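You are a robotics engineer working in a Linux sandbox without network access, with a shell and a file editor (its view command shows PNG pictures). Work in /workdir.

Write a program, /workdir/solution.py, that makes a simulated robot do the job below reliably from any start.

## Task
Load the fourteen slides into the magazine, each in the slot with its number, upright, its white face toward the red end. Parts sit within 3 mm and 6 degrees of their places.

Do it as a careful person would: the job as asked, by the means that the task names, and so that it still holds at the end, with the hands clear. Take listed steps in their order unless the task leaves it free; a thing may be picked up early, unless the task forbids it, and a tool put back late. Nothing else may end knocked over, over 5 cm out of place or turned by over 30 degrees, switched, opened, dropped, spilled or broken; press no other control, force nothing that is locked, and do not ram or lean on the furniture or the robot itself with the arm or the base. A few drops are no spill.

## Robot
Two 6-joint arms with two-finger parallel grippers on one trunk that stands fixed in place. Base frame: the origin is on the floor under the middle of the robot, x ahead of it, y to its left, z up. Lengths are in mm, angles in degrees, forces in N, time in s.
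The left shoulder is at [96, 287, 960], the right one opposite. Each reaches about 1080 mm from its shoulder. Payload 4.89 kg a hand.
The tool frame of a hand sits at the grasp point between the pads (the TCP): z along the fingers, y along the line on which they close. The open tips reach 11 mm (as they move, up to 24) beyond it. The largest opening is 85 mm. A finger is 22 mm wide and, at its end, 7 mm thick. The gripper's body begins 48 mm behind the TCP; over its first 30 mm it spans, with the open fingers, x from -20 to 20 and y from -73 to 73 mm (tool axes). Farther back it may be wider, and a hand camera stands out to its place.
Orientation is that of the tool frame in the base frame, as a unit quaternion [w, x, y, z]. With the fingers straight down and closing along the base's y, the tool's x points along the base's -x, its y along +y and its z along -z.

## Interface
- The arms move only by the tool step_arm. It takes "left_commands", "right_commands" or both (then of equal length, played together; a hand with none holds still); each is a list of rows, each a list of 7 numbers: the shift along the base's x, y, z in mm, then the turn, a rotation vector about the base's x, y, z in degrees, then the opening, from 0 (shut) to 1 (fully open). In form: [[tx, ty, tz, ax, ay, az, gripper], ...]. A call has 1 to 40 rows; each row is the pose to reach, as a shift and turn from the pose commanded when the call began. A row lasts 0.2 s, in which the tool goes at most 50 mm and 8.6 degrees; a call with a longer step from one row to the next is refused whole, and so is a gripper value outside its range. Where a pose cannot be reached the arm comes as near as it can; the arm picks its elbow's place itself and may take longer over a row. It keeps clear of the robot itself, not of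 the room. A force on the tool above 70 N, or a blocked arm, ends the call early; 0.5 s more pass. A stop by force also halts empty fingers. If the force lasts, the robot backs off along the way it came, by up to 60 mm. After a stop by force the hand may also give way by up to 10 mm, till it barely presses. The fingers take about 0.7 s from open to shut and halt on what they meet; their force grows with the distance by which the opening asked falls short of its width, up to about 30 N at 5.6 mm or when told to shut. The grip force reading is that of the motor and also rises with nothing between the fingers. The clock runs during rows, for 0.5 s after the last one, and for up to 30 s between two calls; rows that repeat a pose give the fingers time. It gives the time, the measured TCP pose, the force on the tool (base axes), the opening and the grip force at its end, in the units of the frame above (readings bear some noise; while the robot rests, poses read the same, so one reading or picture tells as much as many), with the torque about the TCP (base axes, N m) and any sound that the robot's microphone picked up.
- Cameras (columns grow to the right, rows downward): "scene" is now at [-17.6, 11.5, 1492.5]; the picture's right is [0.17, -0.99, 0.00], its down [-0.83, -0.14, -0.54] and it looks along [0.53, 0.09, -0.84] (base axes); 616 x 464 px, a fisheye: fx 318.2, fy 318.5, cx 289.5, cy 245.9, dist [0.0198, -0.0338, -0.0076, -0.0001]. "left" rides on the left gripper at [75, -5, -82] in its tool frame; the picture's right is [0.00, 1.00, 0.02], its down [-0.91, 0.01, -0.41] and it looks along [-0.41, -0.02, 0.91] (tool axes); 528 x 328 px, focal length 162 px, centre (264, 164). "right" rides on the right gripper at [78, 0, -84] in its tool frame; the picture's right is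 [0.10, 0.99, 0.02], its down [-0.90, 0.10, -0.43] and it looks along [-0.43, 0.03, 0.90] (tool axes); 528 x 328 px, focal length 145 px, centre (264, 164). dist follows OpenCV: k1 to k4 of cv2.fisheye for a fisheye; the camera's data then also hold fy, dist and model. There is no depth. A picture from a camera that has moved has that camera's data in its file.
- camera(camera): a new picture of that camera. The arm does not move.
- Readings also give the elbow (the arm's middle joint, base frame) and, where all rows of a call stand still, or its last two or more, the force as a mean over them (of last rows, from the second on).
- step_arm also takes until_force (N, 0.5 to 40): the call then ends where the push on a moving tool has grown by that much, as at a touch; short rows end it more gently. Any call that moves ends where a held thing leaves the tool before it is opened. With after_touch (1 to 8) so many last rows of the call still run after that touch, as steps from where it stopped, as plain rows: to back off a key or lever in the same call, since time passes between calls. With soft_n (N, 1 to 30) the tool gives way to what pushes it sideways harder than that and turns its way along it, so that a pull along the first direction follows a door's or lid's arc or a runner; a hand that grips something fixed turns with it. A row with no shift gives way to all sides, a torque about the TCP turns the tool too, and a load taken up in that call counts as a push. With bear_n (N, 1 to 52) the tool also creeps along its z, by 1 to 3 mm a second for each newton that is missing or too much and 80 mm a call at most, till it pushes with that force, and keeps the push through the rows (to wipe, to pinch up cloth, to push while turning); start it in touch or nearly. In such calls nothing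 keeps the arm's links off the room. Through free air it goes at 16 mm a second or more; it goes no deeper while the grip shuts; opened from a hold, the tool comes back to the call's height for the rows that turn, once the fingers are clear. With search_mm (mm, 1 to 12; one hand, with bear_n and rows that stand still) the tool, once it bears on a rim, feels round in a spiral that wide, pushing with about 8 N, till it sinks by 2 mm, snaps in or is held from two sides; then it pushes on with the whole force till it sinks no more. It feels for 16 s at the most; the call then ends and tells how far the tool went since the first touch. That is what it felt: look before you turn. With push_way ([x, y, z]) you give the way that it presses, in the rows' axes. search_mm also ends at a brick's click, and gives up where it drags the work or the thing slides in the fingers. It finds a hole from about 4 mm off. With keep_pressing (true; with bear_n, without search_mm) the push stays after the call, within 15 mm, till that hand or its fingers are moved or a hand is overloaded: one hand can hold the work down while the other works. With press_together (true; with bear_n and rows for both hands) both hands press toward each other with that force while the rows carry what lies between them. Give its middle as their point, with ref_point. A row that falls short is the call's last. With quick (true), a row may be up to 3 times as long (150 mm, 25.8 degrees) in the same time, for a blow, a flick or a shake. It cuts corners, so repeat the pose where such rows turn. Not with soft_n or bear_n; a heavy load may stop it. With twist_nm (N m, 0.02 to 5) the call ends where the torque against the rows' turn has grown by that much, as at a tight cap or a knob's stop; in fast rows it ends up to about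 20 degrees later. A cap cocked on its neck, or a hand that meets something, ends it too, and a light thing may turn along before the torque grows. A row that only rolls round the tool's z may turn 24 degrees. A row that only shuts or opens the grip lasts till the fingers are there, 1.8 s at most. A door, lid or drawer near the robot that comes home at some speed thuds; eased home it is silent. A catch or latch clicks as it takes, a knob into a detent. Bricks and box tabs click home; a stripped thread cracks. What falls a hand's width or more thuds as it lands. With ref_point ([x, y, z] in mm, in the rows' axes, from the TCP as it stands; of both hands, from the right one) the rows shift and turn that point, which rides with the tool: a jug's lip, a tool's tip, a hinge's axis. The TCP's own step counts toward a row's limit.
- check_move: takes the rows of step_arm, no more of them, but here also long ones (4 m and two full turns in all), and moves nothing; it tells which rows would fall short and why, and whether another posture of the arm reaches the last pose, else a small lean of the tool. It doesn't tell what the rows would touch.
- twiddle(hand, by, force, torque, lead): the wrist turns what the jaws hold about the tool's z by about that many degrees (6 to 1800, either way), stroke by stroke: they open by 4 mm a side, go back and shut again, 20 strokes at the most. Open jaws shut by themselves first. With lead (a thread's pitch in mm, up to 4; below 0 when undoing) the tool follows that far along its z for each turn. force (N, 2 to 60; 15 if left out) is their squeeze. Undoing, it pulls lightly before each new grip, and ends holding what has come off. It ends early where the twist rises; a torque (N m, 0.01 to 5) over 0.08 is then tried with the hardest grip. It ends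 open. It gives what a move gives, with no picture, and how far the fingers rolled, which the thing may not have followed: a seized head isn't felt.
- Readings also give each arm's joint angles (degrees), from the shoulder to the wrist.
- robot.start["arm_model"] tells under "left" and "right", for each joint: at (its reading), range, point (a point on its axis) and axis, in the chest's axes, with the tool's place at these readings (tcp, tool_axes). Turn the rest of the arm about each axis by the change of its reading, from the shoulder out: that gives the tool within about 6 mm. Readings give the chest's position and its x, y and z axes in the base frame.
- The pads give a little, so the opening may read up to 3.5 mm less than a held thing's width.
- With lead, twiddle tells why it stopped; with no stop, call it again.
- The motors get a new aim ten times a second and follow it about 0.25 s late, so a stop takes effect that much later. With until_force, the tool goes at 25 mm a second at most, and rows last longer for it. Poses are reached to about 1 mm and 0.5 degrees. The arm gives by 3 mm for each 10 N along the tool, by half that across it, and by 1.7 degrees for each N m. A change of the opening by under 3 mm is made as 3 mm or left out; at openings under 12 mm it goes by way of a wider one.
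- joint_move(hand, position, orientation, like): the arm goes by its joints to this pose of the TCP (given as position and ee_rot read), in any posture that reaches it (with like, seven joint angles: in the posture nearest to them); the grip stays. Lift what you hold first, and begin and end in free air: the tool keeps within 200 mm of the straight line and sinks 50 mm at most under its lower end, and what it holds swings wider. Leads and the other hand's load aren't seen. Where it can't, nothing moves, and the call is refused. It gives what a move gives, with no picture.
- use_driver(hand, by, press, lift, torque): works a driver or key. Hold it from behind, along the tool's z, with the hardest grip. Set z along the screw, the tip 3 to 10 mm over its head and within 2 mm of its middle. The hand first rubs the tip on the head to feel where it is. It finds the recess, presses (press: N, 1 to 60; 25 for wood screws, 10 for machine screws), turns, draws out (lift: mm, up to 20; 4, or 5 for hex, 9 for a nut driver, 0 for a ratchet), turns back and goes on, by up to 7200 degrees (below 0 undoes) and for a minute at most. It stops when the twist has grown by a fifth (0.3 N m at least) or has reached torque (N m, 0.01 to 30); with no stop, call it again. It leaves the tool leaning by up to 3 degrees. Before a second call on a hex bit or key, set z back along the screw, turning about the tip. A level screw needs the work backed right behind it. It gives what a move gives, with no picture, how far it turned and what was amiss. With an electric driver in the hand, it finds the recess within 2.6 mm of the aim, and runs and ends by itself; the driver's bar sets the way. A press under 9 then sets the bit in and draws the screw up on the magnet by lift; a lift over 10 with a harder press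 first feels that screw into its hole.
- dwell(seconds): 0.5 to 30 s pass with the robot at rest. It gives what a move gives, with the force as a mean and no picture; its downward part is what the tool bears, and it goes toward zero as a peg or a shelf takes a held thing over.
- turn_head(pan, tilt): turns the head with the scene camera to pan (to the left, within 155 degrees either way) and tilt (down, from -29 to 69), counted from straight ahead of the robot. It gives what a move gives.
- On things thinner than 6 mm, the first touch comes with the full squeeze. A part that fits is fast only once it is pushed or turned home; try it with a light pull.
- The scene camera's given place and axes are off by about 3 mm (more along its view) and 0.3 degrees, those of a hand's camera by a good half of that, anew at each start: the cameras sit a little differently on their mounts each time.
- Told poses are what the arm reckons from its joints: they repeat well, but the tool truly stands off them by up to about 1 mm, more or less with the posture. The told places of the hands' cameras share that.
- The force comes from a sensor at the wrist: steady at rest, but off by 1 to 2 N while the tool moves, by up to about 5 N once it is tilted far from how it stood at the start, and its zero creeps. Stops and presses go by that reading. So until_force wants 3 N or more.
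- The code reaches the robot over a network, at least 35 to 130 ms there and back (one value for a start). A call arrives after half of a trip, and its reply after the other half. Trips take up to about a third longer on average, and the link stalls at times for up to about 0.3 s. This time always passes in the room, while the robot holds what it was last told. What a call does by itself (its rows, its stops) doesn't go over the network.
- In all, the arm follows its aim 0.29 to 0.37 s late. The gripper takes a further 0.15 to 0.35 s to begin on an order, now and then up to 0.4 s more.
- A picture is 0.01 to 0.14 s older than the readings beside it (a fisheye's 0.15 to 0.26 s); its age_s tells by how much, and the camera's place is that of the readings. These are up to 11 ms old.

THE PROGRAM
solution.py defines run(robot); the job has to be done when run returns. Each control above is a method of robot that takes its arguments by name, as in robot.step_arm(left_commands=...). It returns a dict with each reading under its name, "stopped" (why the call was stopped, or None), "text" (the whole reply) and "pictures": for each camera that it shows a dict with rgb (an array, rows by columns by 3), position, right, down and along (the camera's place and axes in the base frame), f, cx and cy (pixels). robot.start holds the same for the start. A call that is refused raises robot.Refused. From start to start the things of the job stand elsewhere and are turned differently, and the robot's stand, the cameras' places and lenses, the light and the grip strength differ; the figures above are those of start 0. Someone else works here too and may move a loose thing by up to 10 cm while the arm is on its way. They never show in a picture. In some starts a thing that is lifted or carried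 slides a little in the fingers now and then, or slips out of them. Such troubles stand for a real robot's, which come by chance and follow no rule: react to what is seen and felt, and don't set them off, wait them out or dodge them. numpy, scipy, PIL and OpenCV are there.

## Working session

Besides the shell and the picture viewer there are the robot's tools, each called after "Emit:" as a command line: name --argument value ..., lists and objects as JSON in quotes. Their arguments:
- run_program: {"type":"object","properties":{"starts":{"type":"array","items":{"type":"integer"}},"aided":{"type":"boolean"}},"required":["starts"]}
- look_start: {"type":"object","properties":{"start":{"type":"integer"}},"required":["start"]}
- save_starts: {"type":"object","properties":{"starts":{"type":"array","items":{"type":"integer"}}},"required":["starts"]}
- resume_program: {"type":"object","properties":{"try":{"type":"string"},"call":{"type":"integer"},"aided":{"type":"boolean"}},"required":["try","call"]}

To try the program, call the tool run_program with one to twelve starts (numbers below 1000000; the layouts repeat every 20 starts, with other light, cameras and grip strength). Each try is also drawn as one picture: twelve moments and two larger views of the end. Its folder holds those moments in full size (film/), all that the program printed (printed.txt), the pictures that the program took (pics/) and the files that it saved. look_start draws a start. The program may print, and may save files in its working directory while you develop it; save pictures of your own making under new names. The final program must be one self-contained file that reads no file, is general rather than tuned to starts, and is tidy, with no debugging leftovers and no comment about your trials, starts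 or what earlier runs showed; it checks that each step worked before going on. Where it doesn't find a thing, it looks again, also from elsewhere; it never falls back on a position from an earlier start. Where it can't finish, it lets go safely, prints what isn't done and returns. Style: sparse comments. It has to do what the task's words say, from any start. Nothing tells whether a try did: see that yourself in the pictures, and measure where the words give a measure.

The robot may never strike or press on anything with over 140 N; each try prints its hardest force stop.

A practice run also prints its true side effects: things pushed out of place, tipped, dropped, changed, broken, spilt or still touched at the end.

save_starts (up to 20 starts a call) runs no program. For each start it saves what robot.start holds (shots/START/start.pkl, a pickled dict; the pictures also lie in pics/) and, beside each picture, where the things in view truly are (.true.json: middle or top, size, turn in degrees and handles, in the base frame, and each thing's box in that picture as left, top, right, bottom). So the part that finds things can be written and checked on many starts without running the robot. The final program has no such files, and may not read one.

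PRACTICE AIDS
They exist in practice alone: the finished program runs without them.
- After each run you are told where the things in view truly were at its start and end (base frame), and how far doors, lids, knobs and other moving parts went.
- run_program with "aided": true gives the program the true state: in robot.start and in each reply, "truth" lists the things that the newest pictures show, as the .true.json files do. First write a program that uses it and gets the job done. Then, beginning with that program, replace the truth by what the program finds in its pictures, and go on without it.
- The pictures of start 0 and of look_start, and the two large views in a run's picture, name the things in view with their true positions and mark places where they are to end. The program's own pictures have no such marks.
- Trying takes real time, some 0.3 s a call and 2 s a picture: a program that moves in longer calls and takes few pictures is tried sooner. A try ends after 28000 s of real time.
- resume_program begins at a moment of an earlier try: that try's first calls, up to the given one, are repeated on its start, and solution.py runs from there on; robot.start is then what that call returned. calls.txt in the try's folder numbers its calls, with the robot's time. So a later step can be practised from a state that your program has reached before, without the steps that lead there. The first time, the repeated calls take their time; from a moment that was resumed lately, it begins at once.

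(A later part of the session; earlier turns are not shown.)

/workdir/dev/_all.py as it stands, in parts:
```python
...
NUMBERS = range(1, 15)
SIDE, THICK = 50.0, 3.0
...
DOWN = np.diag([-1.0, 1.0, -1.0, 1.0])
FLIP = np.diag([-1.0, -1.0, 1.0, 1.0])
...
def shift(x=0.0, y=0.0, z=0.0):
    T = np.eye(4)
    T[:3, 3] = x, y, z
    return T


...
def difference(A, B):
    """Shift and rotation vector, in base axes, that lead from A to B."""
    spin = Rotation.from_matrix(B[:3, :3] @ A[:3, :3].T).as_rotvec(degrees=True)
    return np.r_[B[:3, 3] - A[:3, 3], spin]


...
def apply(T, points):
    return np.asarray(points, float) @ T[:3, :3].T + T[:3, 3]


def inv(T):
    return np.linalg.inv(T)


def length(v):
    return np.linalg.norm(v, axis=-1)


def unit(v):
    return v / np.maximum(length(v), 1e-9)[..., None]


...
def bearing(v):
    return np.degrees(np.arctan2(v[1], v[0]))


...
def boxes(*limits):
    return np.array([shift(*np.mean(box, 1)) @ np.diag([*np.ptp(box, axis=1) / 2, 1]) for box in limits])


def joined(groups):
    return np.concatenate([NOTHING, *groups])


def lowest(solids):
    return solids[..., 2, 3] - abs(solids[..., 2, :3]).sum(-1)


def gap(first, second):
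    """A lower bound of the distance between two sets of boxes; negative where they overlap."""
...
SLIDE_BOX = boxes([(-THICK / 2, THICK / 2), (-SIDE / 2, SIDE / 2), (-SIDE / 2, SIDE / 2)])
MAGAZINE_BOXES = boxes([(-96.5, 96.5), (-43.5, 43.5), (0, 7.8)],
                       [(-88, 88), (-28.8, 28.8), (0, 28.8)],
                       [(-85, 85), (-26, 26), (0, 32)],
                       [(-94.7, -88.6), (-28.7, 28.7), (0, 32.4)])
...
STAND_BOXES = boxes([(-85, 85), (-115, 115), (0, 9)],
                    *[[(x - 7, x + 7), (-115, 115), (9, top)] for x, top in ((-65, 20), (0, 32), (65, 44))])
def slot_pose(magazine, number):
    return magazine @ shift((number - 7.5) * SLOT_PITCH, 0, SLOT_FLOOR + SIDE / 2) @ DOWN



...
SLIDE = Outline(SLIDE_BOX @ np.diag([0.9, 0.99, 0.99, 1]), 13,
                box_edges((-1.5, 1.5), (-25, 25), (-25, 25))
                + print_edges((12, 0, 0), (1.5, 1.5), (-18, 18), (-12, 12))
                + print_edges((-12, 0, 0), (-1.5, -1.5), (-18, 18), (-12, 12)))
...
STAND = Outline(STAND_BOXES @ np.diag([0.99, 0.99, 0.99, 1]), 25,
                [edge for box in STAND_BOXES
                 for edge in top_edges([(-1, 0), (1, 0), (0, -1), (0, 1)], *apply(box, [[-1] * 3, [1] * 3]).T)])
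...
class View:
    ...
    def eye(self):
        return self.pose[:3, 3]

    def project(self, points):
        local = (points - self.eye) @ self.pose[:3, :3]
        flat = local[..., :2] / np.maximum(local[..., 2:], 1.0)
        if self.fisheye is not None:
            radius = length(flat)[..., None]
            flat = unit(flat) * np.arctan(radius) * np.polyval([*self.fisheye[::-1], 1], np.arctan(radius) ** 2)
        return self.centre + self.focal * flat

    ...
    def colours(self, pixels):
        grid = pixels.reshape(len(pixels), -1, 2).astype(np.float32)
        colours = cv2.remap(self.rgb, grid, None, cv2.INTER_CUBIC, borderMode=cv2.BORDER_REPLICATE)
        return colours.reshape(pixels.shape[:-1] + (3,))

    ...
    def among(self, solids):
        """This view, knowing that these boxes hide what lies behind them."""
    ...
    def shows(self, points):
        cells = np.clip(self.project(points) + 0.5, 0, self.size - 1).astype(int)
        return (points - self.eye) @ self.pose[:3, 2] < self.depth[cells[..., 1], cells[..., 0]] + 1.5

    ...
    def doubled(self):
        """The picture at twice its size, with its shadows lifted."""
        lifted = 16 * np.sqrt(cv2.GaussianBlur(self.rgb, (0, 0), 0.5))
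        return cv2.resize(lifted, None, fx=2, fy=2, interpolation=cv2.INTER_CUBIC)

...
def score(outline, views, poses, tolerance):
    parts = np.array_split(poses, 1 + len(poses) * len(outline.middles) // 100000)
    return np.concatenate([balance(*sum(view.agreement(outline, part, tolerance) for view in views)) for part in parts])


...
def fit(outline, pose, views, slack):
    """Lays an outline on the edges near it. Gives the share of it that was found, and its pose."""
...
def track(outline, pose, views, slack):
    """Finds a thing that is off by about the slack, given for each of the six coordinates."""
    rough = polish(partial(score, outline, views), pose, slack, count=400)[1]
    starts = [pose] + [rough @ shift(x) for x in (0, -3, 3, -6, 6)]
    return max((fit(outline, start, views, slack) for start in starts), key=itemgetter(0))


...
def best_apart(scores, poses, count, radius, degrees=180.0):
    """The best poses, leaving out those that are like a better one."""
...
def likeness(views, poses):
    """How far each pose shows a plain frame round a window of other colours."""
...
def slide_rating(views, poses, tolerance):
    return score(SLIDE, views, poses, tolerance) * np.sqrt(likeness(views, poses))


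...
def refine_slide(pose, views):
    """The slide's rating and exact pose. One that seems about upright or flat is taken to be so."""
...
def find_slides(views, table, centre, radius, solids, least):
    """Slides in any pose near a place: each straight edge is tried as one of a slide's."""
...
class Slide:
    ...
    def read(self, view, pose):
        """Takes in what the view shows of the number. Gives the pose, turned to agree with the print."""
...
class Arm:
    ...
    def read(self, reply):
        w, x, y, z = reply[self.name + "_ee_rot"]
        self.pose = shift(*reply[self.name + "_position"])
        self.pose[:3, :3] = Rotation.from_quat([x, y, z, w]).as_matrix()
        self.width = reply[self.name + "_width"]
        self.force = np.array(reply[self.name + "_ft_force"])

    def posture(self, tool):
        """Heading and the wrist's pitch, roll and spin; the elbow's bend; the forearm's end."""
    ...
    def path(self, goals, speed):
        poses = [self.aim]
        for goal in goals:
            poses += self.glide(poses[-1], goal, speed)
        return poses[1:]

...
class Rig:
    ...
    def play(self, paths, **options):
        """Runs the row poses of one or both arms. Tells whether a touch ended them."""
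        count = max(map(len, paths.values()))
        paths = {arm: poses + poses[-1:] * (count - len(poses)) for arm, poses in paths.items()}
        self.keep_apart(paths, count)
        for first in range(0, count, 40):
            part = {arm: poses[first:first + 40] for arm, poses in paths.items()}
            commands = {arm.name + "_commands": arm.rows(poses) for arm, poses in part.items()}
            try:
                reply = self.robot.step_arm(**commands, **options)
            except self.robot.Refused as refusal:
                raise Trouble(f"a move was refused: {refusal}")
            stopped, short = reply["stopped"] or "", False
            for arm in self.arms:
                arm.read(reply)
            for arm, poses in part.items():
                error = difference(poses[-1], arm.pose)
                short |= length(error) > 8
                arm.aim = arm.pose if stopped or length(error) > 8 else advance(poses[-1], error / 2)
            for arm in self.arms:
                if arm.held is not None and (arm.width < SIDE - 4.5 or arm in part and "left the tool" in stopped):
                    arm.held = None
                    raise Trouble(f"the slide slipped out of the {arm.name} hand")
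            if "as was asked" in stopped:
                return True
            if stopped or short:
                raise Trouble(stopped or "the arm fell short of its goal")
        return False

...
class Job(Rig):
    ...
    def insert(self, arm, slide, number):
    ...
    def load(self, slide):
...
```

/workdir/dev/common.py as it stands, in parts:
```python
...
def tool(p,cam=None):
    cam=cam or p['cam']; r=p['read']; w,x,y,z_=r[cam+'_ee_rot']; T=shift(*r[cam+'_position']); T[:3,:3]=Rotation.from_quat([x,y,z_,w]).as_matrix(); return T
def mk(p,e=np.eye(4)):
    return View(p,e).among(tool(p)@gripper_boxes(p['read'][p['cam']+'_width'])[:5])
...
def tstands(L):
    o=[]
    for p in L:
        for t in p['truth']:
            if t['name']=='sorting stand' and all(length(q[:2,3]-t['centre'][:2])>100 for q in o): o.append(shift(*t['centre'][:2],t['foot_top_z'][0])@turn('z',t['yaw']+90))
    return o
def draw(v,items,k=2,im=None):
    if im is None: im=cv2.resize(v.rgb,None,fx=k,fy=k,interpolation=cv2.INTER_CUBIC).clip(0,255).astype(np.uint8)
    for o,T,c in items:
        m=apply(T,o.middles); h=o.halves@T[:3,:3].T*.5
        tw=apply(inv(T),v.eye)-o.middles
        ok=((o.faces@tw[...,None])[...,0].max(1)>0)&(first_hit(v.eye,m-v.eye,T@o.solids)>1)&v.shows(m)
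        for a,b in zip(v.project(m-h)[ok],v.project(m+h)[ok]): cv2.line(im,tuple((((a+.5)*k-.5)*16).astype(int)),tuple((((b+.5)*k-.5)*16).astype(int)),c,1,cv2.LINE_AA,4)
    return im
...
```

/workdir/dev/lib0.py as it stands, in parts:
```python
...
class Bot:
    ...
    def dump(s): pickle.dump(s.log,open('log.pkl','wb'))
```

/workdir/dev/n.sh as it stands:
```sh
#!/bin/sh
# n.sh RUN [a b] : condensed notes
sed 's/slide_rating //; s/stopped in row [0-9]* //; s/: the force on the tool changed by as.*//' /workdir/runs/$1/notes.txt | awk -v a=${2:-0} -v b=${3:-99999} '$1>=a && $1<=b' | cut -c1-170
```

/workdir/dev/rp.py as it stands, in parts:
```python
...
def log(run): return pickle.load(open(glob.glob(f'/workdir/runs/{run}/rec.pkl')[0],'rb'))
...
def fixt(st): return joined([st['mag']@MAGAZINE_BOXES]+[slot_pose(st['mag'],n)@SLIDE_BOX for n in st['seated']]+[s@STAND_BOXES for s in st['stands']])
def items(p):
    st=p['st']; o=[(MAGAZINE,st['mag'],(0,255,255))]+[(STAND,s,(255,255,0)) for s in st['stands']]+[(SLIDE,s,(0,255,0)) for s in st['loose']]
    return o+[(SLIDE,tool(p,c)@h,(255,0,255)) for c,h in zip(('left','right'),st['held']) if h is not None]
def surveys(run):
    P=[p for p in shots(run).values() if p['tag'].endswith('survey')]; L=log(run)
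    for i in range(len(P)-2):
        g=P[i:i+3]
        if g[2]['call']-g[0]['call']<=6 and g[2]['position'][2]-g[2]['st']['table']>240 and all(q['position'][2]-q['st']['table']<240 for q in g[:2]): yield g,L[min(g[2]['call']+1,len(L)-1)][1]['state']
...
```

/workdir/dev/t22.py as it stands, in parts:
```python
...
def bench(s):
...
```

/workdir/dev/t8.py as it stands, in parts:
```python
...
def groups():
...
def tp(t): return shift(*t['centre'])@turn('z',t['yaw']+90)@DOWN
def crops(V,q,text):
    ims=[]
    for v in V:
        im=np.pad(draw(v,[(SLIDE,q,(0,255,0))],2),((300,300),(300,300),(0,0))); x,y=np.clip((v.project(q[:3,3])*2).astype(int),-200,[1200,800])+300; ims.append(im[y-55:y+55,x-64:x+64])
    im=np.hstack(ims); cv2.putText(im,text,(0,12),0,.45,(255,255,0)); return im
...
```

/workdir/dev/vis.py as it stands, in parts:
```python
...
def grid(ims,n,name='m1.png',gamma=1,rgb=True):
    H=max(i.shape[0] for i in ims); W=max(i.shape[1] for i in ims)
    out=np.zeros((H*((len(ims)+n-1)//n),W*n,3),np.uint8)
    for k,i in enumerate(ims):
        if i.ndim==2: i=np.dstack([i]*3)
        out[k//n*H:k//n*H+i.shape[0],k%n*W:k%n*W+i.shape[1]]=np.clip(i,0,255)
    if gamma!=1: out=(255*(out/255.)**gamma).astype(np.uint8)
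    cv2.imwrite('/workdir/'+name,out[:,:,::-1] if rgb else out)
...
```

```bash
cd /workdir && cat > dev/t24.py <<'EOF'
# dump survey groups of 013 runs into a compact pickle
from rp import *
out=[]
for run in sys.argv[2:]:
    for g,st in surveys(run):
        out.append(dict(run=run,call=g[2]['call'],pics=[{k:v for k,v in p.items() if k!='st'} for p in g],st=st))
    print(run,len(out))
for o in out:
    for p in o['pics']: p['read']={k:v for k,v in p['read'].items() if k not in('pictures','truth','text')}
pickle.dump(out,open(sys.argv[1],'wb'))
EOF
python dev/t24.py dev/surv013.pkl 013_start2 013_start41 013_start20; dev/n.sh 013_start20 40 160 | grep find_slides | cut -c1-200; python dev/rp.py 013_start20 1.3 2 1 45 47 49 99
```

```text
013_start2 3
013_start41 10
013_start20 203
42 find_slides [847. 484. 739.]: 0.53 
49 find_slides [ 879. -110.  739.]: 0.88 0.71 0.70 0.66 0.55 0.54 0.51 
111 find_slides [752.  -8. 739.]: 0.85[752.  -6.   0.] n[-0. -0. -1.] z[ 0. -1.  0.] 0.61 0.61[ 883. -110.   47.] n[ 0.9 -0.4  0.2] z[ 0.2 -0.1 -1. ] 0.55 0.56 0.35[811. 
117 find_slides [772. 114. 738.]: 0.80[748.  -6.   4.] n[-0. -0.  1.] z[ 0. -1.  0.] 0.53 0.51[740.   7.  19.] n[-0.1  0.  -1. ] z[ 0. -1. -0.] 
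123 find_slides [ 881. -108.  739.]: 0.71 0.69 0.83[751.  -6.   1.] n[-0.  0. -1.] z[0. 1. 0.] 0.65 0.55 0.53 0.46 0.52[749. -11.  13.] n[-0. -0.  1.] z[0. 1. 0.] 
130 find_slides [847. 485. 739.]: 0.54 
137 find_slides [632. -38. 739.]: 0.76[752.  -7.   2.] n[ 0. -0.  1.] z[0. 1. 0.] 
144 find_slides [632. 162. 739.]: 0.31[752. 110.  30.] n[ 0.  -0.2 -1. ] z[1.  0.1 0. ] 
151 find_slides [ 632. -238.  739.]:  
157 find_slides [1022.  -38.  739.]: 0.67 0.70 0.65 
```

View /workdir/m1.png

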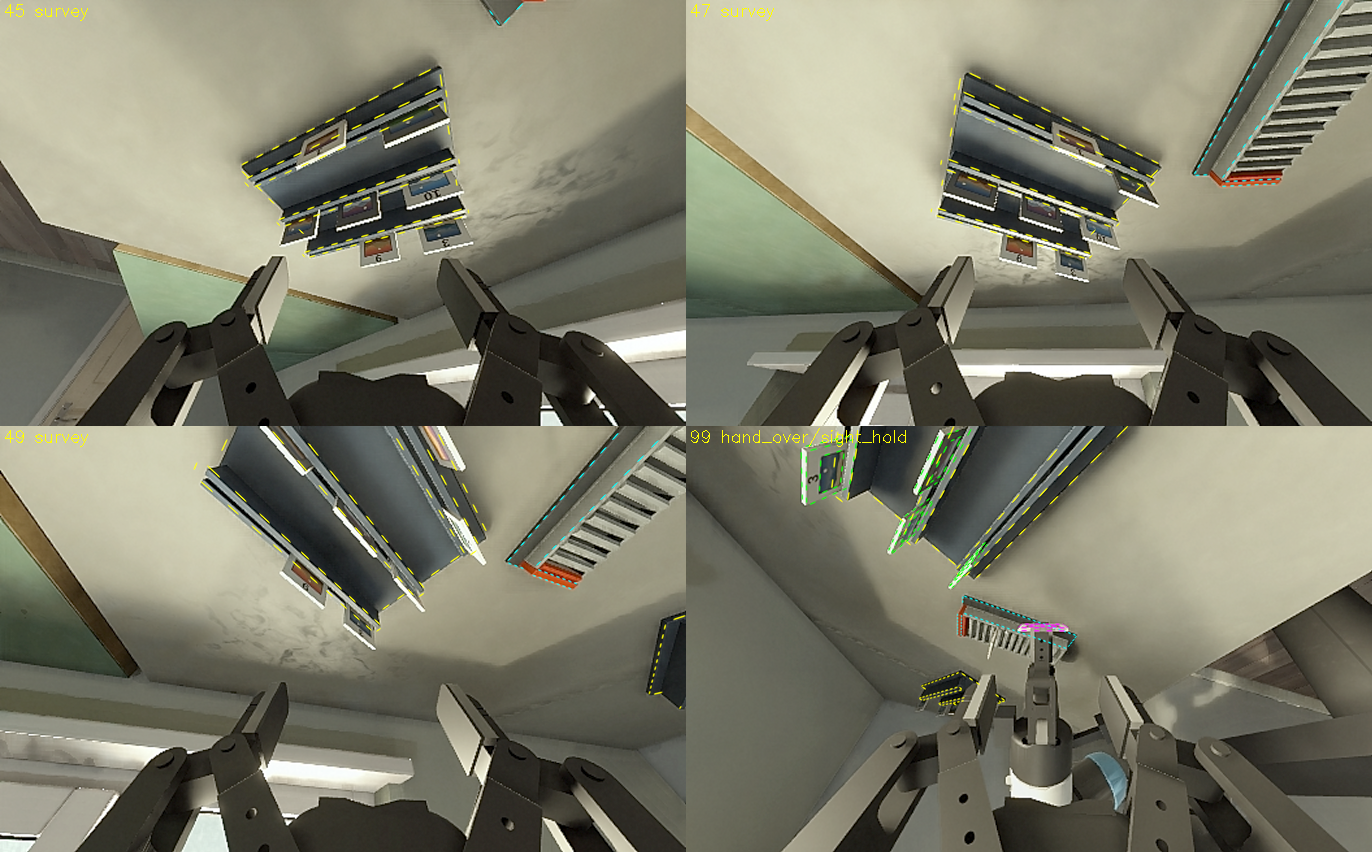

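```bash
cd /workdir && cat > dev/t25.py <<'EOF'
from rp import *
def prep(o):
    st=dict(o['st']); V=[mk(p,st['err'][p['cam']=='right']) for p in o['pics']]
    tr=list({tuple(t['centre']):t for p in o['pics'] for t in p['truth'] if t['name']=='mounted slide'}.values())
    # centre: where the two slanting views' feet point
    a,b=[(v.eye[:2],-tool(p)[:2,0]/length(tool(p)[:2,0])) for v,p in zip(V[:2],o['pics'])]
    c=np.array([*(a[0]+165*a[1]),st['table']])
    inmag=lambda t:[n for n in NUMBERS if length(slot_pose(st['mag'],n)[:3,3]-t['centre'])<5]
    if any(t['name']=='slide magazine' for p in o['pics'] for t in p['truth']): st['seated']={n for t in tr for n in inmag(t)}|set()
    return V,st,c,[t for t in tr if not inmag(t)]
if __name__=='__main__':
    D=pickle.load(open(sys.argv[1],'rb')); k=int(sys.argv[2]); R={}
    for i,o in list(enumerate(D))[:120][k::2]:
        V,st,c,tr=prep(o); t=time.time()
        R[i]=find_slides(V,st['table'],c,175,fixt(st),0.3)
    pickle.dump(R,open(f'/tmp/det{k}.pkl','wb'))
EOF
export OMP_NUM_THREADS=1 OPENBLAS_NUM_THREADS=1; time (python dev/t25.py dev/surv013.pkl 0 & python dev/t25.py dev/surv013.pkl 1; wait)
```

```text
real	2m46.107s
user	5m16.684s
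sys	0m7.473s
```

```bash
cd /workdir && cat > dev/t26.py <<'EOF'
from t25 import *
from t8 import crops
D=pickle.load(open('dev/surv013.pkl','rb')); R={}
for k in (0,1): R.update(pickle.load(open(f'/tmp/det{k}.pkl','rb')))
rows=[]; miss=[]
for i in sorted(R):
    V,st,c,tr=prep(D[i]); so=fixt(st); W=[v.among(so) for v in V]
    for q in R[i]:
        d=min([length(q[:3,3]-t['centre']) for t in tr],default=99)
        sup=min(lowest(q@SLIDE_BOX)[0]-st['table'],gap(q@SLIDE_BOX,so))
        rows.append((i,q,d,slide_rating(W,q[None],1.)[0],score(SLIDE,W,q[None],1.)[0],likeness(W,q[None])[0],sup))
        W=[v.among(q@SLIDE_BOX) for v in W]; so=joined([so,q@SLIDE_BOX])
    for t in tr:
        if length((t['centre']-c)[:2])<150 and min([length(q[:3,3]-t['centre']) for q in R[i]],default=99)>8: miss.append((i,t['centre']))
pickle.dump(rows,open('/tmp/rows.pkl','wb'))
T=np.array([r[3:] for r in rows if r[2]<8]); G=[r for r in rows if r[2]>=8]
print(len(T),len(G),len(miss),sorted({i for i,_ in miss})); print(np.percentile(T,[0,5,20,50,100],axis=0))
G.sort(key=lambda r:-r[3]); print(np.array([r[3] for r in G[:60]]))
G=[r for r in G if r[6]<4]; print(np.array([r[3] for r in G[:60]]))
grid([crops(prep(D[r[0]])[0],r[1],'%d r%.2f s%.2f l%.2f d%.0f'%(r[0],*r[3:6],r[2])) for r in G[:27]],3,gamma=.7)
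EOF
python dev/t26.py
```

```text
197 365 68 [4, 10, 15, 19, 22, 27, 30, 34, 38, 42, 47, 54, 62, 70, 79, 87, 96, 104, 112]
[[ 0.31  0.47  0.18 -9.39]
 [ 0.47  0.74  0.43 -8.87]
 [ 0.67  0.81  0.69 -8.46]
 [ 0.8   0.86  0.87 -0.92]
 [ 0.96  0.97  1.    2.81]]
[0.74 0.7  0.69 0.69 0.68 0.68 0.68 0.66 0.66 0.65 0.63 0.63 0.62 0.61 0.61 0.59 0.58 0.58 0.57 0.57 0.56 0.56 0.56 0.56 0.55 0.55 0.55 0.55 0.55 0.54 0.54 0.53 0.53
 0.53 0.52 0.52 0.52 0.52 0.52 0.52 0.51 0.51 0.51 0.51 0.51 0.51 0.51 0.5  0.5  0.5  0.5  0.5  0.5  0.5  0.5  0.49 0.49 0.49 0.49 0.49]
[0.74 0.7  0.69 0.69 0.68 0.68 0.68 0.66 0.66 0.65 0.63 0.62 0.61 0.61 0.58 0.57 0.56 0.56 0.56 0.55 0.55 0.55 0.54 0.54 0.53 0.53 0.52 0.52 0.52 0.52 0.51 0.51 0.51
 0.51 0.51 0.5  0.5  0.5  0.5  0.5  0.5  0.49 0.49 0.49 0.48 0.48 0.48 0.48 0.48 0.48 0.48 0.48 0.48 0.48 0.48 0.47 0.47 0.47 0.47 0.47]
```

View /workdir/m1.png

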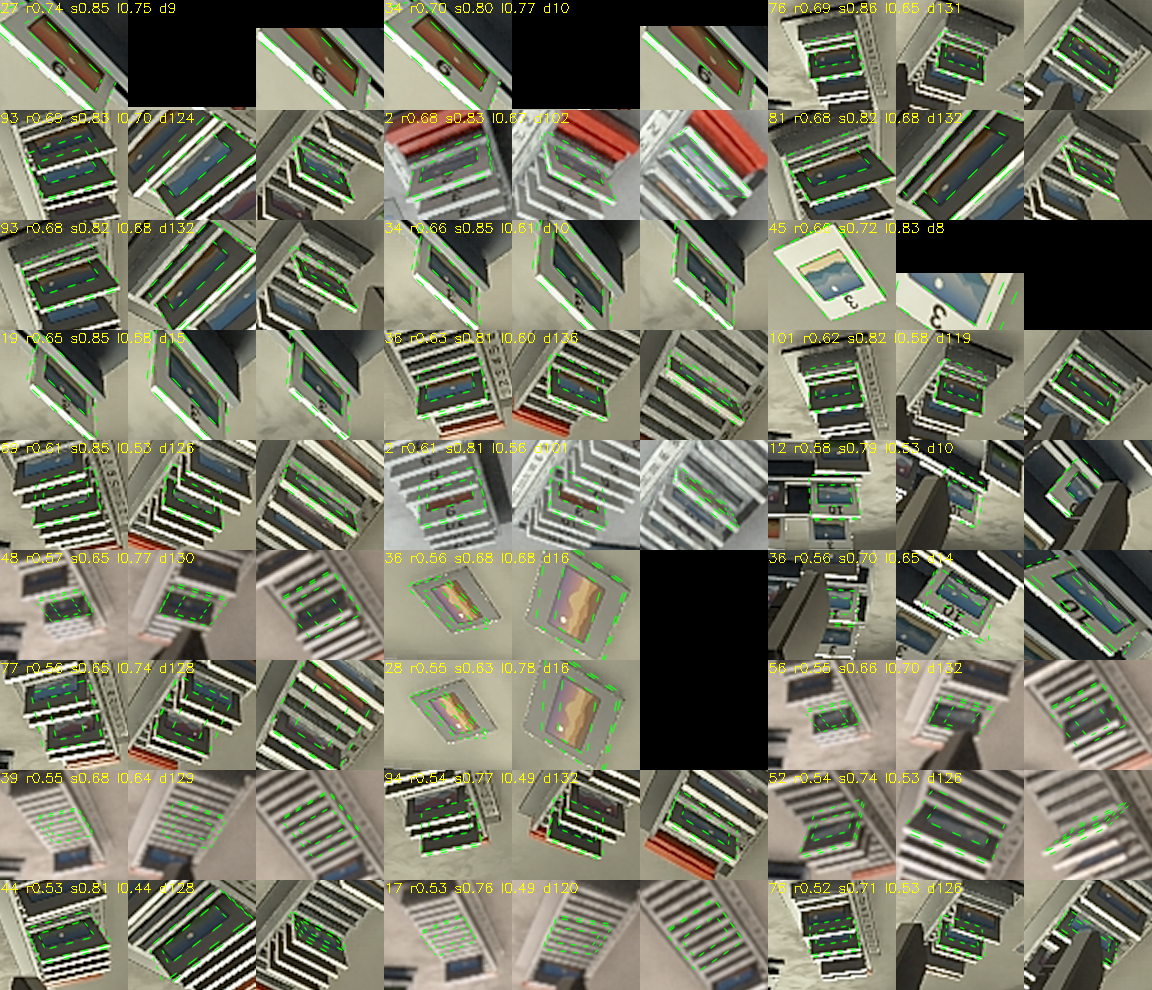

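```bash
cd /workdir && cat > dev/t27.py <<'EOF'
from t25 import *
from t8 import crops
D=pickle.load(open('dev/surv013.pkl','rb')); rows=pickle.load(open('/tmp/rows.pkl','rb'))
DIV=boxes(*[[(x-3,x+3),(-28,28),(0,28)] for x in range(-84,85,12)])
def plain(views,pose):
    # walk round the middle of the frame; count sharp steps
    s=np.arange(-21.5,21.6,1.)
    lines=[np.c_[0*s+y,s] for y in(-21.5,21.5)]+[np.c_[s,0*s+z] for z in(-18.5,18.5)]
    t=np.arange(15,22.1,1.); lines+=[np.c_[0*t+y,sg*t] for y in(-15,-11,11,15) for sg in(-1,1)]
    ok=n=0
    for v in views:
        f=unit(v.eye-pose[:3,3])@pose[:3,0]; w=np.clip(4*abs(f)-.6,0,1)
        for l in lines:
            P=apply(pose,np.c_[0*l[:,0]+1.5*np.sign(f),l]); px=v.project(P); vis=v.shows(P)&(abs(l[:,0])>9)
            d=unit(px[-1]-px[0]); c=np.log(v.colours(np.stack([px-.7*d,px+.7*d],1)).clip(0)+20)
            st=abs(c[:,0]-c[:,1]).mean(1); ok+=w*(vis/(1+(st/.12)**4)).sum(); n+=w*vis.sum()
    return ok/max(n,1e-6)
def chroma(views,pose):
    g=np.mgrid[-15:16:5,-9:10:3].reshape(2,-1).T; fr=np.array([(y,z) for y in(-21.5,21.5) for z in range(-20,21,5)]+[(y,z) for y in(-16,-12,12,16) for z in(-18.5,18.5)]); o=[]
    for v in views:
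        f=unit(v.eye-pose[:3,3])@pose[:3,0]
        if abs(f)<.25: continue
        cs=[]
        for l in(g,fr):
            P=apply(pose,np.c_[0*l[:,0]+1.5*np.sign(f),l]); c=np.log(v.colours(v.project(P)).clip(0)+15)[v.shows(P)]; cs.append(c-c.mean(1,keepdims=True))
        if len(cs[0]) and len(cs[1]): o+=list(length(cs[0]-np.median(cs[1],0)))
    return np.median(o) if o else 0
T=[];G=[]
import itertools
for i,rs in itertools.groupby(rows,key=lambda r:r[0]):
    V,st,c,tr=prep(D[i]); so=fixt(st); W=[v.among(so) for v in V]
    hard=joined([st['mag']@DIV]+[slot_pose(st['mag'],n)@SLIDE_BOX for n in st['seated']])
    for r in rs:
        x=(*r,plain(W,r[1]),chroma(W,r[1]),length((r[1][:3,3]-c)[:2]))
        if r[2]<8: T.append(x)
        elif r[6]<4 and gap(r[1]@SLIDE_BOX,hard)>-2 and r[2]>20: G.append(x)
print(np.percentile([r[3:] for r in T],[0,2,5,20,50,100],axis=0)); G.sort(key=lambda r:-r[3]); print(len(G)); print(np.array([r[2:] for r in G[:24]]))
T.sort(key=lambda r:r[3])
grid([crops(prep(D[r[0]])[0],r[1],'%d r%.2f s%.2f l%.2f d%.0f p%.2f c%.2f'%(r[0],*r[3:6],r[2],*r[7:9])) for r in G[:12]+T[:9]],3,gamma=.7)
EOF
python dev/t27.py
```

```text
[[  0.31   0.47   0.18  -9.39   0.58   0.08   1.94]
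 [  0.35   0.6    0.33  -9.01   0.62   0.09   3.42]
 [  0.47   0.74   0.43  -8.87   0.65   0.1    3.9 ]
 [  0.67   0.81   0.69  -8.46   0.77   0.13  68.08]
 [  0.8    0.86   0.87  -0.92   0.91   0.21 105.09]
 [  0.96   0.97   1.     2.81   1.     0.6  173.26]]
89
[[119.43   0.62   0.82   0.58 -19.21   0.67   0.23 117.18]
 [126.36   0.48   0.73   0.43  -2.53   0.28   0.03 172.33]
 [129.65   0.48   0.71   0.46  -3.76   0.49   0.02 118.86]
 [161.97   0.48   0.58   0.68  -8.19   0.69   0.03 118.85]
 [114.06   0.48   0.77   0.39  -2.89   0.29   0.03 165.82]
 [125.33   0.47   0.75   0.4   -3.31   0.24   0.04  28.06]
 [101.22   0.47   0.59   0.64   1.63   0.68   0.02  94.88]
 [127.24   0.47   0.73   0.41  -1.53   0.26   0.03 172.08]
 [ 26.29   0.47   0.63   0.55   0.37   0.81   0.21 108.24]
 [124.06   0.46   0.68   0.46  -3.56   0.34   0.02  68.6 ]
 [129.78   0.45   0.69   0.44  -1.94   0.49   0.02 145.17]
 [133.48   0.45   0.64   0.5    0.05   0.46   0.02  96.14]
 [125.77   0.45   0.72   0.38  -3.34   0.28   0.03 172.59]
 [126.61   0.44   0.75   0.35  -3.25   0.29   0.02 172.27]
 [201.64   0.44   0.6    0.54 -13.69   0.9    0.03 171.5 ]
 [173.49   0.44   0.64   0.47  -1.29   0.84   0.06  14.8 ]
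 [127.56   0.43   0.58   0.55 -12.16   0.73   0.1  120.72]
 [ 88.52   0.43   0.52   0.69 -12.71   0.87   0.1  118.7 ]
 [159.55   0.43   0.64   0.45  -1.1    0.64   0.05 114.17]
 [102.08   0.42   0.59   0.52   2.14   0.75   0.08 167.56]
 [123.15   0.42   0.67   0.39  -3.84   0.47   0.02  74.63]
 [109.12   0.42   0.64   0.43   0.5    0.49   0.03  30.33]
 [134.43   0.42   0.57   0.54  -1.88   0.71   0.05 151.53]
 [204.16   0.42   0.62   0.46  -1.92   0.36   0.04 169.91]]
```

View /workdir/m1.png

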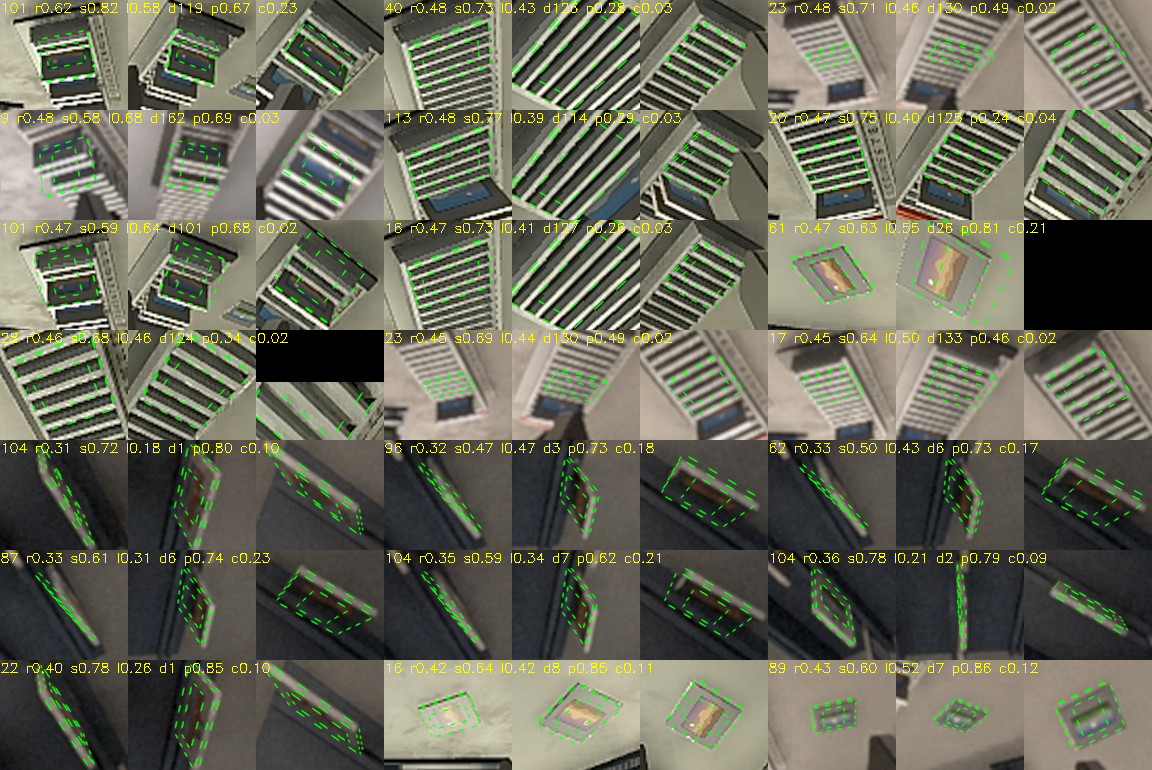

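```bash
cd /workdir && cat > dev/t28.py <<'EOF'
from t25 import *
import t8
def tint(views,pose):
    poses=pose[None]
    frame = [(y, z) for y in (-21.5, 21.5) for z in (-18, -8, 0, 8, 18)] + list(product((-12, 12), (-18.5, 18.5)))
    spots = np.array(frame + list(product((-13, 0, 13), (-8, 0, 8)))); a=n=0
    for view in views:
        facing = (poses[:, :3, 0] * unit(view.eye - poses[:, :3, 3])).sum(1, keepdims=True)
        middles = poses[:, :3, 3] + poses[:, :3, 0] * np.sign(facing) * THICK / 2
        points = middles[:, None] + spots @ poses[:, :3, 1:3].swapaxes(1, 2)
        cells = np.clip(2 * view.project(points) + 1, 0, 2 * view.size - 1).astype(int)
        colours = np.log(view.doubled[cells[..., 1], cells[..., 0]].clip(0) + 30)
        visible = view.shows(points)
        ranked = np.sort(np.where(visible[..., None], colours, 9)[:, :len(frame)], axis=1)
        colours -= ranked[np.arange(len(poses)), visible[:, :len(frame)].sum(1) // 2, None]
        w=(visible * np.clip(4 * abs(facing) - 0.6, 0, 1))[0,14:]
        a+=(w*length(colours-colours.mean(2)[...,None])[0,14:]).sum(); n+=w.sum()
    return a/max(n,1e-6)
O=[]
for r,cam,V,T,S,c,tr in t8.groups():
    so=joined([T@MAGAZINE_BOXES]+[s@STAND_BOXES for s in S])
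    for t in tr:
        if t['tilt']<80 or length((t['centre']-T[:3,3])[:2])<90: continue
        W=[v.among(joined([so]+[t8.tp(u)@SLIDE_BOX for u in tr if u is not t])) for v in V]
        s,q=refine_slide(t8.tp(t),W); O.append((tint(W,q),s,t8.crops(V,q,'%s %.3f r%.2f'%(r,tint(W,q),s))))
O.sort(key=lambda o:o[0]); print(len(O),np.percentile([o[0] for o in O],[0,1,5,20,50,100]).round(3).tolist())
D=pickle.load(open('dev/surv013.pkl','rb')); rows=pickle.load(open('/tmp/rows.pkl','rb')); T=[];G=[]
import itertools
for i,rs in itertools.groupby(rows,key=lambda r:r[0]):
    V,st,c,tr=prep(D[i]); W=[v.among(fixt(st)) for v in V]
    for r in rs:
        if r[2]<8: T.append(tint(W,r[1]))
        elif r[2]>50 and abs(r[1][2,0])>.8: G.append(tint(W,r[1]))
print(np.percentile(T,[0,1,5,20,50,100]).round(3).tolist(),np.percentile(G,[0,20,50,80,90,100]).round(3).tolist())
grid([o[2] for o in O[:12]],3,gamma=.7)
EOF
python dev/t28.py
```

```text
17 [0.0, 0.0, 0.0, 0.058, 0.084, 0.255]
[0.047, 0.05, 0.057, 0.072, 0.122, 0.335] [0.004, 0.013, 0.026, 0.059, 0.093, 0.381]
```

View /workdir/m1.png

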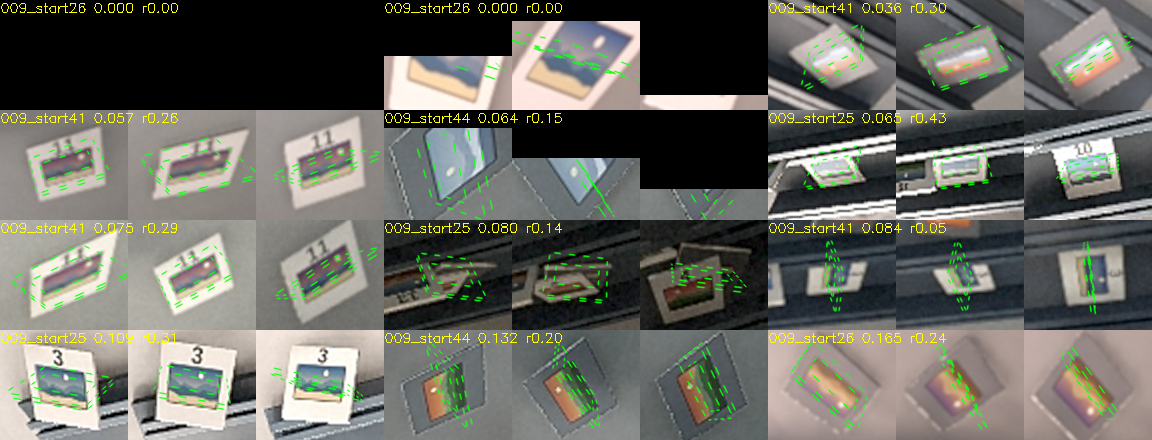

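```bash
cd /workdir && sed -i "s/if t\['tilt'\]<80 or/if t['tilt']>12 or/" dev/t28.py && python dev/t28.py
```

```text
89 [0.04, 0.041, 0.048, 0.072, 0.116, 0.305]
[0.047, 0.05, 0.057, 0.072, 0.122, 0.335] [0.004, 0.013, 0.026, 0.059, 0.093, 0.381]
```

View /workdir/m1.png

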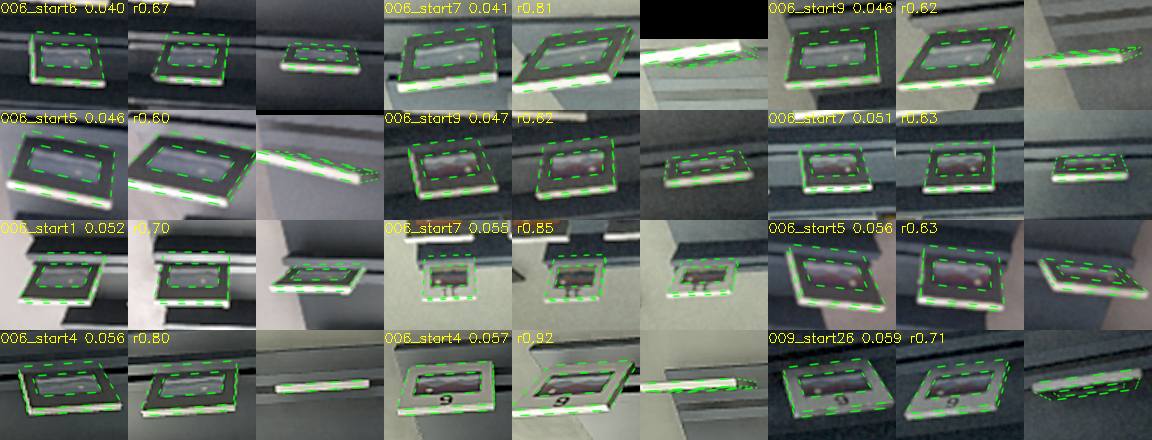

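```bash
cd /workdir && ls runs/*/rec.pkl; cat > dev/t29.py <<'EOF'
from t22 import *
from rp import log
im=np.full((620,900,3),255,np.uint8); M={s:bench(s).middle for s in range(10)}; print({s:M[s].round().tolist() for s in M})
px=lambda p:(int(p[0]+850),int(750-p[1]))
for x in range(-800,1,100): cv2.line(im,px((x,130)),px((x,750)),(220,)*3); cv2.putText(im,str(x),px((x,140)),0,.4,(0,0,0))
for y in range(200,800,100): cv2.line(im,px((-850,y)),px((50,y)),(220,)*3); cv2.putText(im,str(y),px((-850,y)),0,.4,(0,0,0))
late=[]
for f in sorted(glob.glob('runs/*/rec.pkl')):
    run=f.split('/')[1]; s=int(run.split('start')[1])%20; L=log(run); a=Arm('left',L[0][2])
    for i,(n,k,r) in enumerate(L):
        if 'left_elbow' not in r: continue
        a.read(r); e=np.array(r['left_elbow']); end=a.posture(a.pose)[2]
        P=np.r_[np.linspace(a.base,e,60),np.linspace(e,end,60)]; P=P[abs(P[:,2]-M[s][2]-570)<50]-M[s]
        st=r.get('stopped') or ''; bad=st and 'as was asked' not in st and 'left the tool' not in st
        if bad: print(run,i,st[:60],e,end.round()); late+=list(P)
        for p in P: cv2.circle(im,px(p),1,(0,0,255) if i==0 else (0,160,0),-1)
for p in late: cv2.circle(im,px(p),2,(255,0,0),-1)
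grid([im],1,gamma=1)
EOF
python dev/t29.py | tail -12
```

```text
runs/008_start25/rec.pkl
runs/008_start26/rec.pkl
runs/008_start29/rec.pkl
runs/008_start44/rec.pkl
runs/009_start25/rec.pkl
runs/009_start26/rec.pkl
runs/009_start29/rec.pkl
runs/009_start41/rec.pkl
runs/009_start44/rec.pkl
runs/010_start26/rec.pkl
runs/010_start44/rec.pkl
runs/011_start2/rec.pkl
runs/011_start20/rec.pkl
runs/011_start41/rec.pkl
runs/013_start2/rec.pkl
runs/013_start20/rec.pkl
runs/013_start41/rec.pkl
{0: [834.0, 163.0, 739.0], 1: [690.0, 60.0, 737.0], 2: [664.0, 48.0, 733.0], 3: [796.0, 73.0, 748.0], 4: [725.0, 63.0, 733.0], 5: [661.0, 190.0, 744.0], 6: [668.0, 101.0, 736.0], 7: [638.0, 80.0, 731.0], 8: [800.0, 35.0, 750.0], 9: [673.0, 58.0, 750.0]}
008_start25 63 stopped in row 15 (right hand): the force on the tool passed [ -17.9  392.  1376.9] [ 274.  476. 1129.]
008_start26 49 stopped in row 14 (right hand): the force on the tool passed [ 106.   415.8 1383. ] [ 375.  441. 1098.]
008_start29 68 stopped in row 15 (right hand): the force on the tool passed [ 131.1  409.1 1378.8] [ 395.  399. 1088.]
009_start44 190 stopped in row 2 (left hand): the arm was blocked; the comma [  79.1  419.  1385. ] [ 374.  527. 1151.]
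009_start44 191 stopped in row 2 (left hand): the arm was blocked; the comma [  77.1  418.2 1385.2] [ 374.  529. 1154.]
010_start44 13 stopped in row 23 (left hand): the arm was blocked; the comm [  95.   427.8 1384.1] [ 284.  517. 1054.]
011_start20 1 stopped in row 6 (left hand): the arm was blocked; the comma [ -67.1  308.9 1350.1] [ 232.  558. 1297.]
011_start20 2 stopped in row 4 (left hand): the arm was blocked; the comma [ -67.   297.2 1347.1] [ 217.  559. 1283.]
```

View /workdir/m1.png

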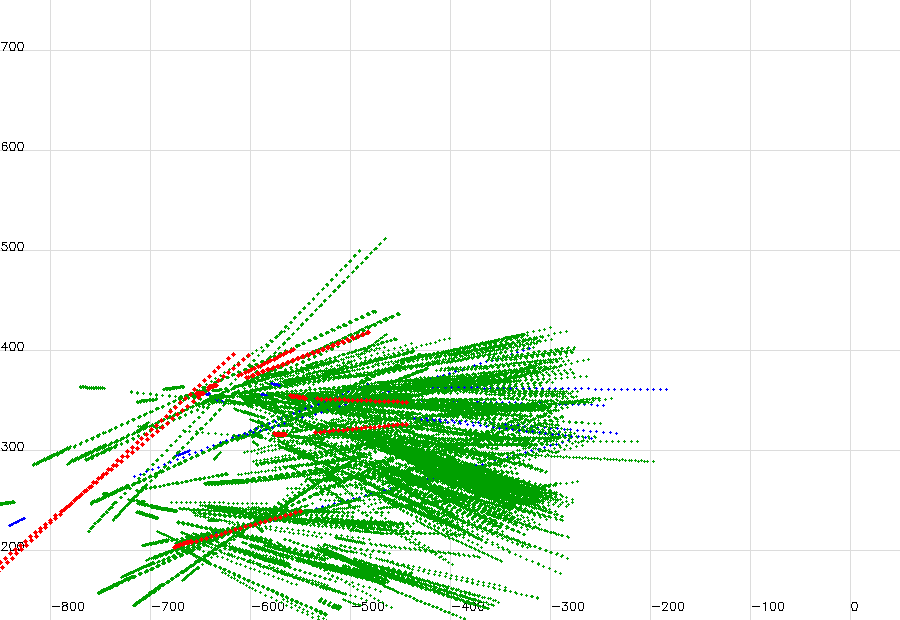

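```bash
cd /workdir && cat > dev/t30.py <<'EOF'
from t25 import *
import t8,collections
D=pickle.load(open('dev/surv013.pkl','rb'))
def cases():
    for r,cam,V,T,S,c,tr in t8.groups():
        s=min(S,key=lambda s:length(s[:3,3]-c))
        if length(s[:3,3]-c)<20 and not r.startswith('009'): yield r+cam,V,s,[t for t in tr if t['tilt']<20]
    for i,o in enumerate(D[:60]):
        V,st,c,tr=prep(o); s=min(st['stands'],key=lambda s:length(s[:3,3]-c))
        if length(s[:3,3]-c)<25: yield o['run']+str(i),V,s,[t for t in tr if t['tilt']<20]
if __name__=='__main__':
  tl=collections.Counter(); loc=[]
  for nm,V,s,tr in cases():
    s=max((track(STAND,p,V,(2,2,0,0,0,1)) for p in (s,s@FLIP)),key=itemgetter(0))[1]
    tr=[t for t in tr if abs(apply(inv(s),t['centre'])).max()<120]; tl.update(t['tilt'] for t in tr); loc+=[apply(inv(s),t['centre']) for t in tr]
    W=[v.among(s@STAND_BOXES) for v in V]
    P=np.array([s@shift(65*k,y,47+12*k)@DOWN for k in(-1,0,1) for y in range(-96,97,3)]); sc=slide_rating(W,P,2.)
    R=[(fit(SLIDE,p,W,(1,2,.5,0,0,1))[1]) for p in best_apart(sc,P,12,50)]; r=slide_rating(W,np.array(R),1.); d=np.array([min(length(q[:3,3]-t['centre']) for t in tr) for q in R])
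    print(nm,len(tr),(d<6).sum(),np.sort(r[d<6])[:2],'false %.2f'%max(r[d>=6],default=0),'err %.1f'%d[d<6].max())
  print(tl); loc=np.array(loc)
  for k in(-1,0,1): l=loc[abs(loc[:,0]-65*k)<20]; print(l.mean(0),l.std(0),abs(l[:,1]).max())
EOF
python dev/t30.py
```

```text
006_start1left 7 6 [0.68 0.78] false 0.16 err 1.4
006_start1right 7 5 [0.33 0.33] false 0.18 err 4.0
006_start4left 7 6 [0.71 0.76] false 0.22 err 1.6Traceback (most recent call last):
  File "/workdir/dev/t30.py", line 19, in <module>
    print(nm,len(tr),(d<6).sum(),np.sort(r[d<6])[:2],'false %.2f'%max(r[d>=6],default=0),'err %.1f'%d[d<6].max())
                                                                                                    ~~~~~~~~~~^^
    return umr_maximum(a, axis, None, out, keepdims, initial, where)
ValueError: zero-size array to reduction operation maximum which has no identity
```

```bash
cd /workdir && cat > dev/t31.py <<'EOF'
from t30 import *
for j,(nm,V,s,tr) in enumerate(cases()):
    R=[track(STAND,p,V,(2,2,0,0,0,1)) for p in (s,s@FLIP)]; s2=max(R,key=itemgetter(0))[1]
    print(nm,[round(r[0],2) for r in R],[round(score(STAND,V,r[1][None],1.)[0],2) for r in R],difference(s,s2),[np.round(apply(inv(s),t['centre'])).astype(int).tolist()+[t['tilt']] for t in tr])
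    if j>4: break
EOF
python dev/t31.py
```

```text
006_start1left [np.float64(0.68), np.float64(0.56)] [np.float64(0.61), np.float64(0.53)] [-0.9  -0.82  0.    0.    0.   -0.18] [[-65, -78, 35, 0], [-1, 78, 47, 0], [64, 78, 59, 0], [0, 0, 47, 0], [-80, -18, 34, 0], [65, -78, 59, 0], [0, -78, 47, 0]]
006_start1right [np.float64(0.66), np.float64(0.58)] [np.float64(0.53), np.float64(0.5)] [-4.47  1.02  0.    0.    0.    0.13] [[0, -78, 47, 0], [0, 0, 47, 0], [-55, 71, 34, 0], [64, 78, 59, 0], [-1, 78, 47, 0], [64, 0, 59, 0], [-80, 7, 34, 0]]
006_start4left [np.float64(0.76), np.float64(0.61)] [np.float64(0.67), np.float64(0.57)] [-0.03 -0.34  0.    0.    0.    0.27] [[65, 78, 59, 0], [-65, 0, 35, 0], [0, 77, 47, 0], [-75, -84, 34, 0], [0, -78, 47, 0], [0, 0, 47, 0], [64, -78, 59, 0]]
006_start4right [np.float64(0.62), np.float64(0.52)] [np.float64(0.5), np.float64(0.36)] [-9.18 -0.53  0.    0.    0.    0.4 ] [[-49, 2, 34, 0], [65, 0, 59, 0], [0, 0, 47, 0], [-65, 77, 35, 0], [0, -78, 47, 0], [65, 78, 59, 0], [0, 78, 47, 0]]
006_start5left [np.float64(0.65), np.float64(0.53)] [np.float64(0.52), np.float64(0.44)] [-0.33 -0.05  0.    0.    0.   -0.43] [[-51, -4, 34, 0], [-51, -73, 34, 0], [65, -79, 59, 0], [1, 78, 47, 0], [0, -79, 47, 0], [65, 77, 59, 0], [0, 0, 47, 0]]
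006_start5right [np.float64(0.7), np.float64(0.62)] [np.float64(0.49), np.float64(0.41)] [-5.92 -0.84  0.    0.    0.    0.09] [[-51, 72, 34, 0], [64, 0, 59, 0], [-54, -10, 34, 0], [-1, 78, 47, 0], [0, 0, 47, 0], [64, 78, 59, 0], [0, -78, 47, 0]]
```

```bash
cd /workdir && cat > dev/t32.py <<'EOF'
from t22 import *
for s in [*range(10),20,21,24,41,44]:
    T={}
    for f in glob.glob(f'shots/{s}/pics/*.true.json'):
        for t in [v for v in json.load(open(f)).values() if isinstance(v,list)][0]:
            if 'centre' in t: T[tuple(t['centre'])]=t
    o=[]
    for S in tstands([dict(truth=list(T.values()))]):
        S=S if S[0,0]>0 else S@FLIP
        for t in T.values():
            l=inv(S)@tp(t) if t['name']=='mounted slide' else None
            if l is not None and abs(l[:2,3]).max()<130 and (abs((l[0,3]+32)%65-32)>2.5): o.append((*l[:3,3].round().astype(int).tolist(),round((bearing(l[:3,0])+90)%180-90),t['tilt']))
    print(s,o,{t['name'] for t in T.values()}-{'mounted slide','sorting stand','slide magazine'})
EOF
python dev/t32.py; python - <<'EOF'
import sys; sys.path.insert(0,'/workdir/dev')
from t30 import *
C=[c for _,c in zip(range(6),cases())]
grid([draw(c[1][k],[],3)[100:700,450:1150] for c in (C[1],C[5]) for k in (0,2)],2,gamma=.6)
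EOF
```

```text
0 [(-79, 13, 34, 6, 0)] set()
1 [(-80, -18, 34, 2, 0)] set()
2 [(-51, -5, 34, 9, 0), (-78, 76, 34, -6, 0)] set()
3 [(-77, 3, 34, 5, 0), (-77, 85, 34, 0, 0)] set()
4 [(-49, 2, 34, -5, 0)] set()
5 [(-51, -4, 34, -10, 0), (-51, -73, 34, -6, 0)] set()
6 [(-52, -14, 34, -2, 0), (-53, -88, 34, 4, 0)] set()
7 [(-75, 73, 34, -2, 0), (-51, 9, 34, 3, 0)] set()
8 [(-80, 78, 34, 0, 0), (-75, -19, 34, 2, 0)] set()
9 [(-76, 80, 34, 3, 0), (-78, -7, 34, -10, 0)] set()
20 [(-80, -1, 34, 2, 0)] set()
21 [(-53, 70, 34, 4, 0), (-79, 8, 34, -8, 0)] set()
24 [(-75, -84, 34, 0, 0)] set()
41 [(-53, 70, 34, 4, 0), (-79, 8, 34, -8, 0)] set()
44 [(-49, 2, 34, -5, 0)] set()
```

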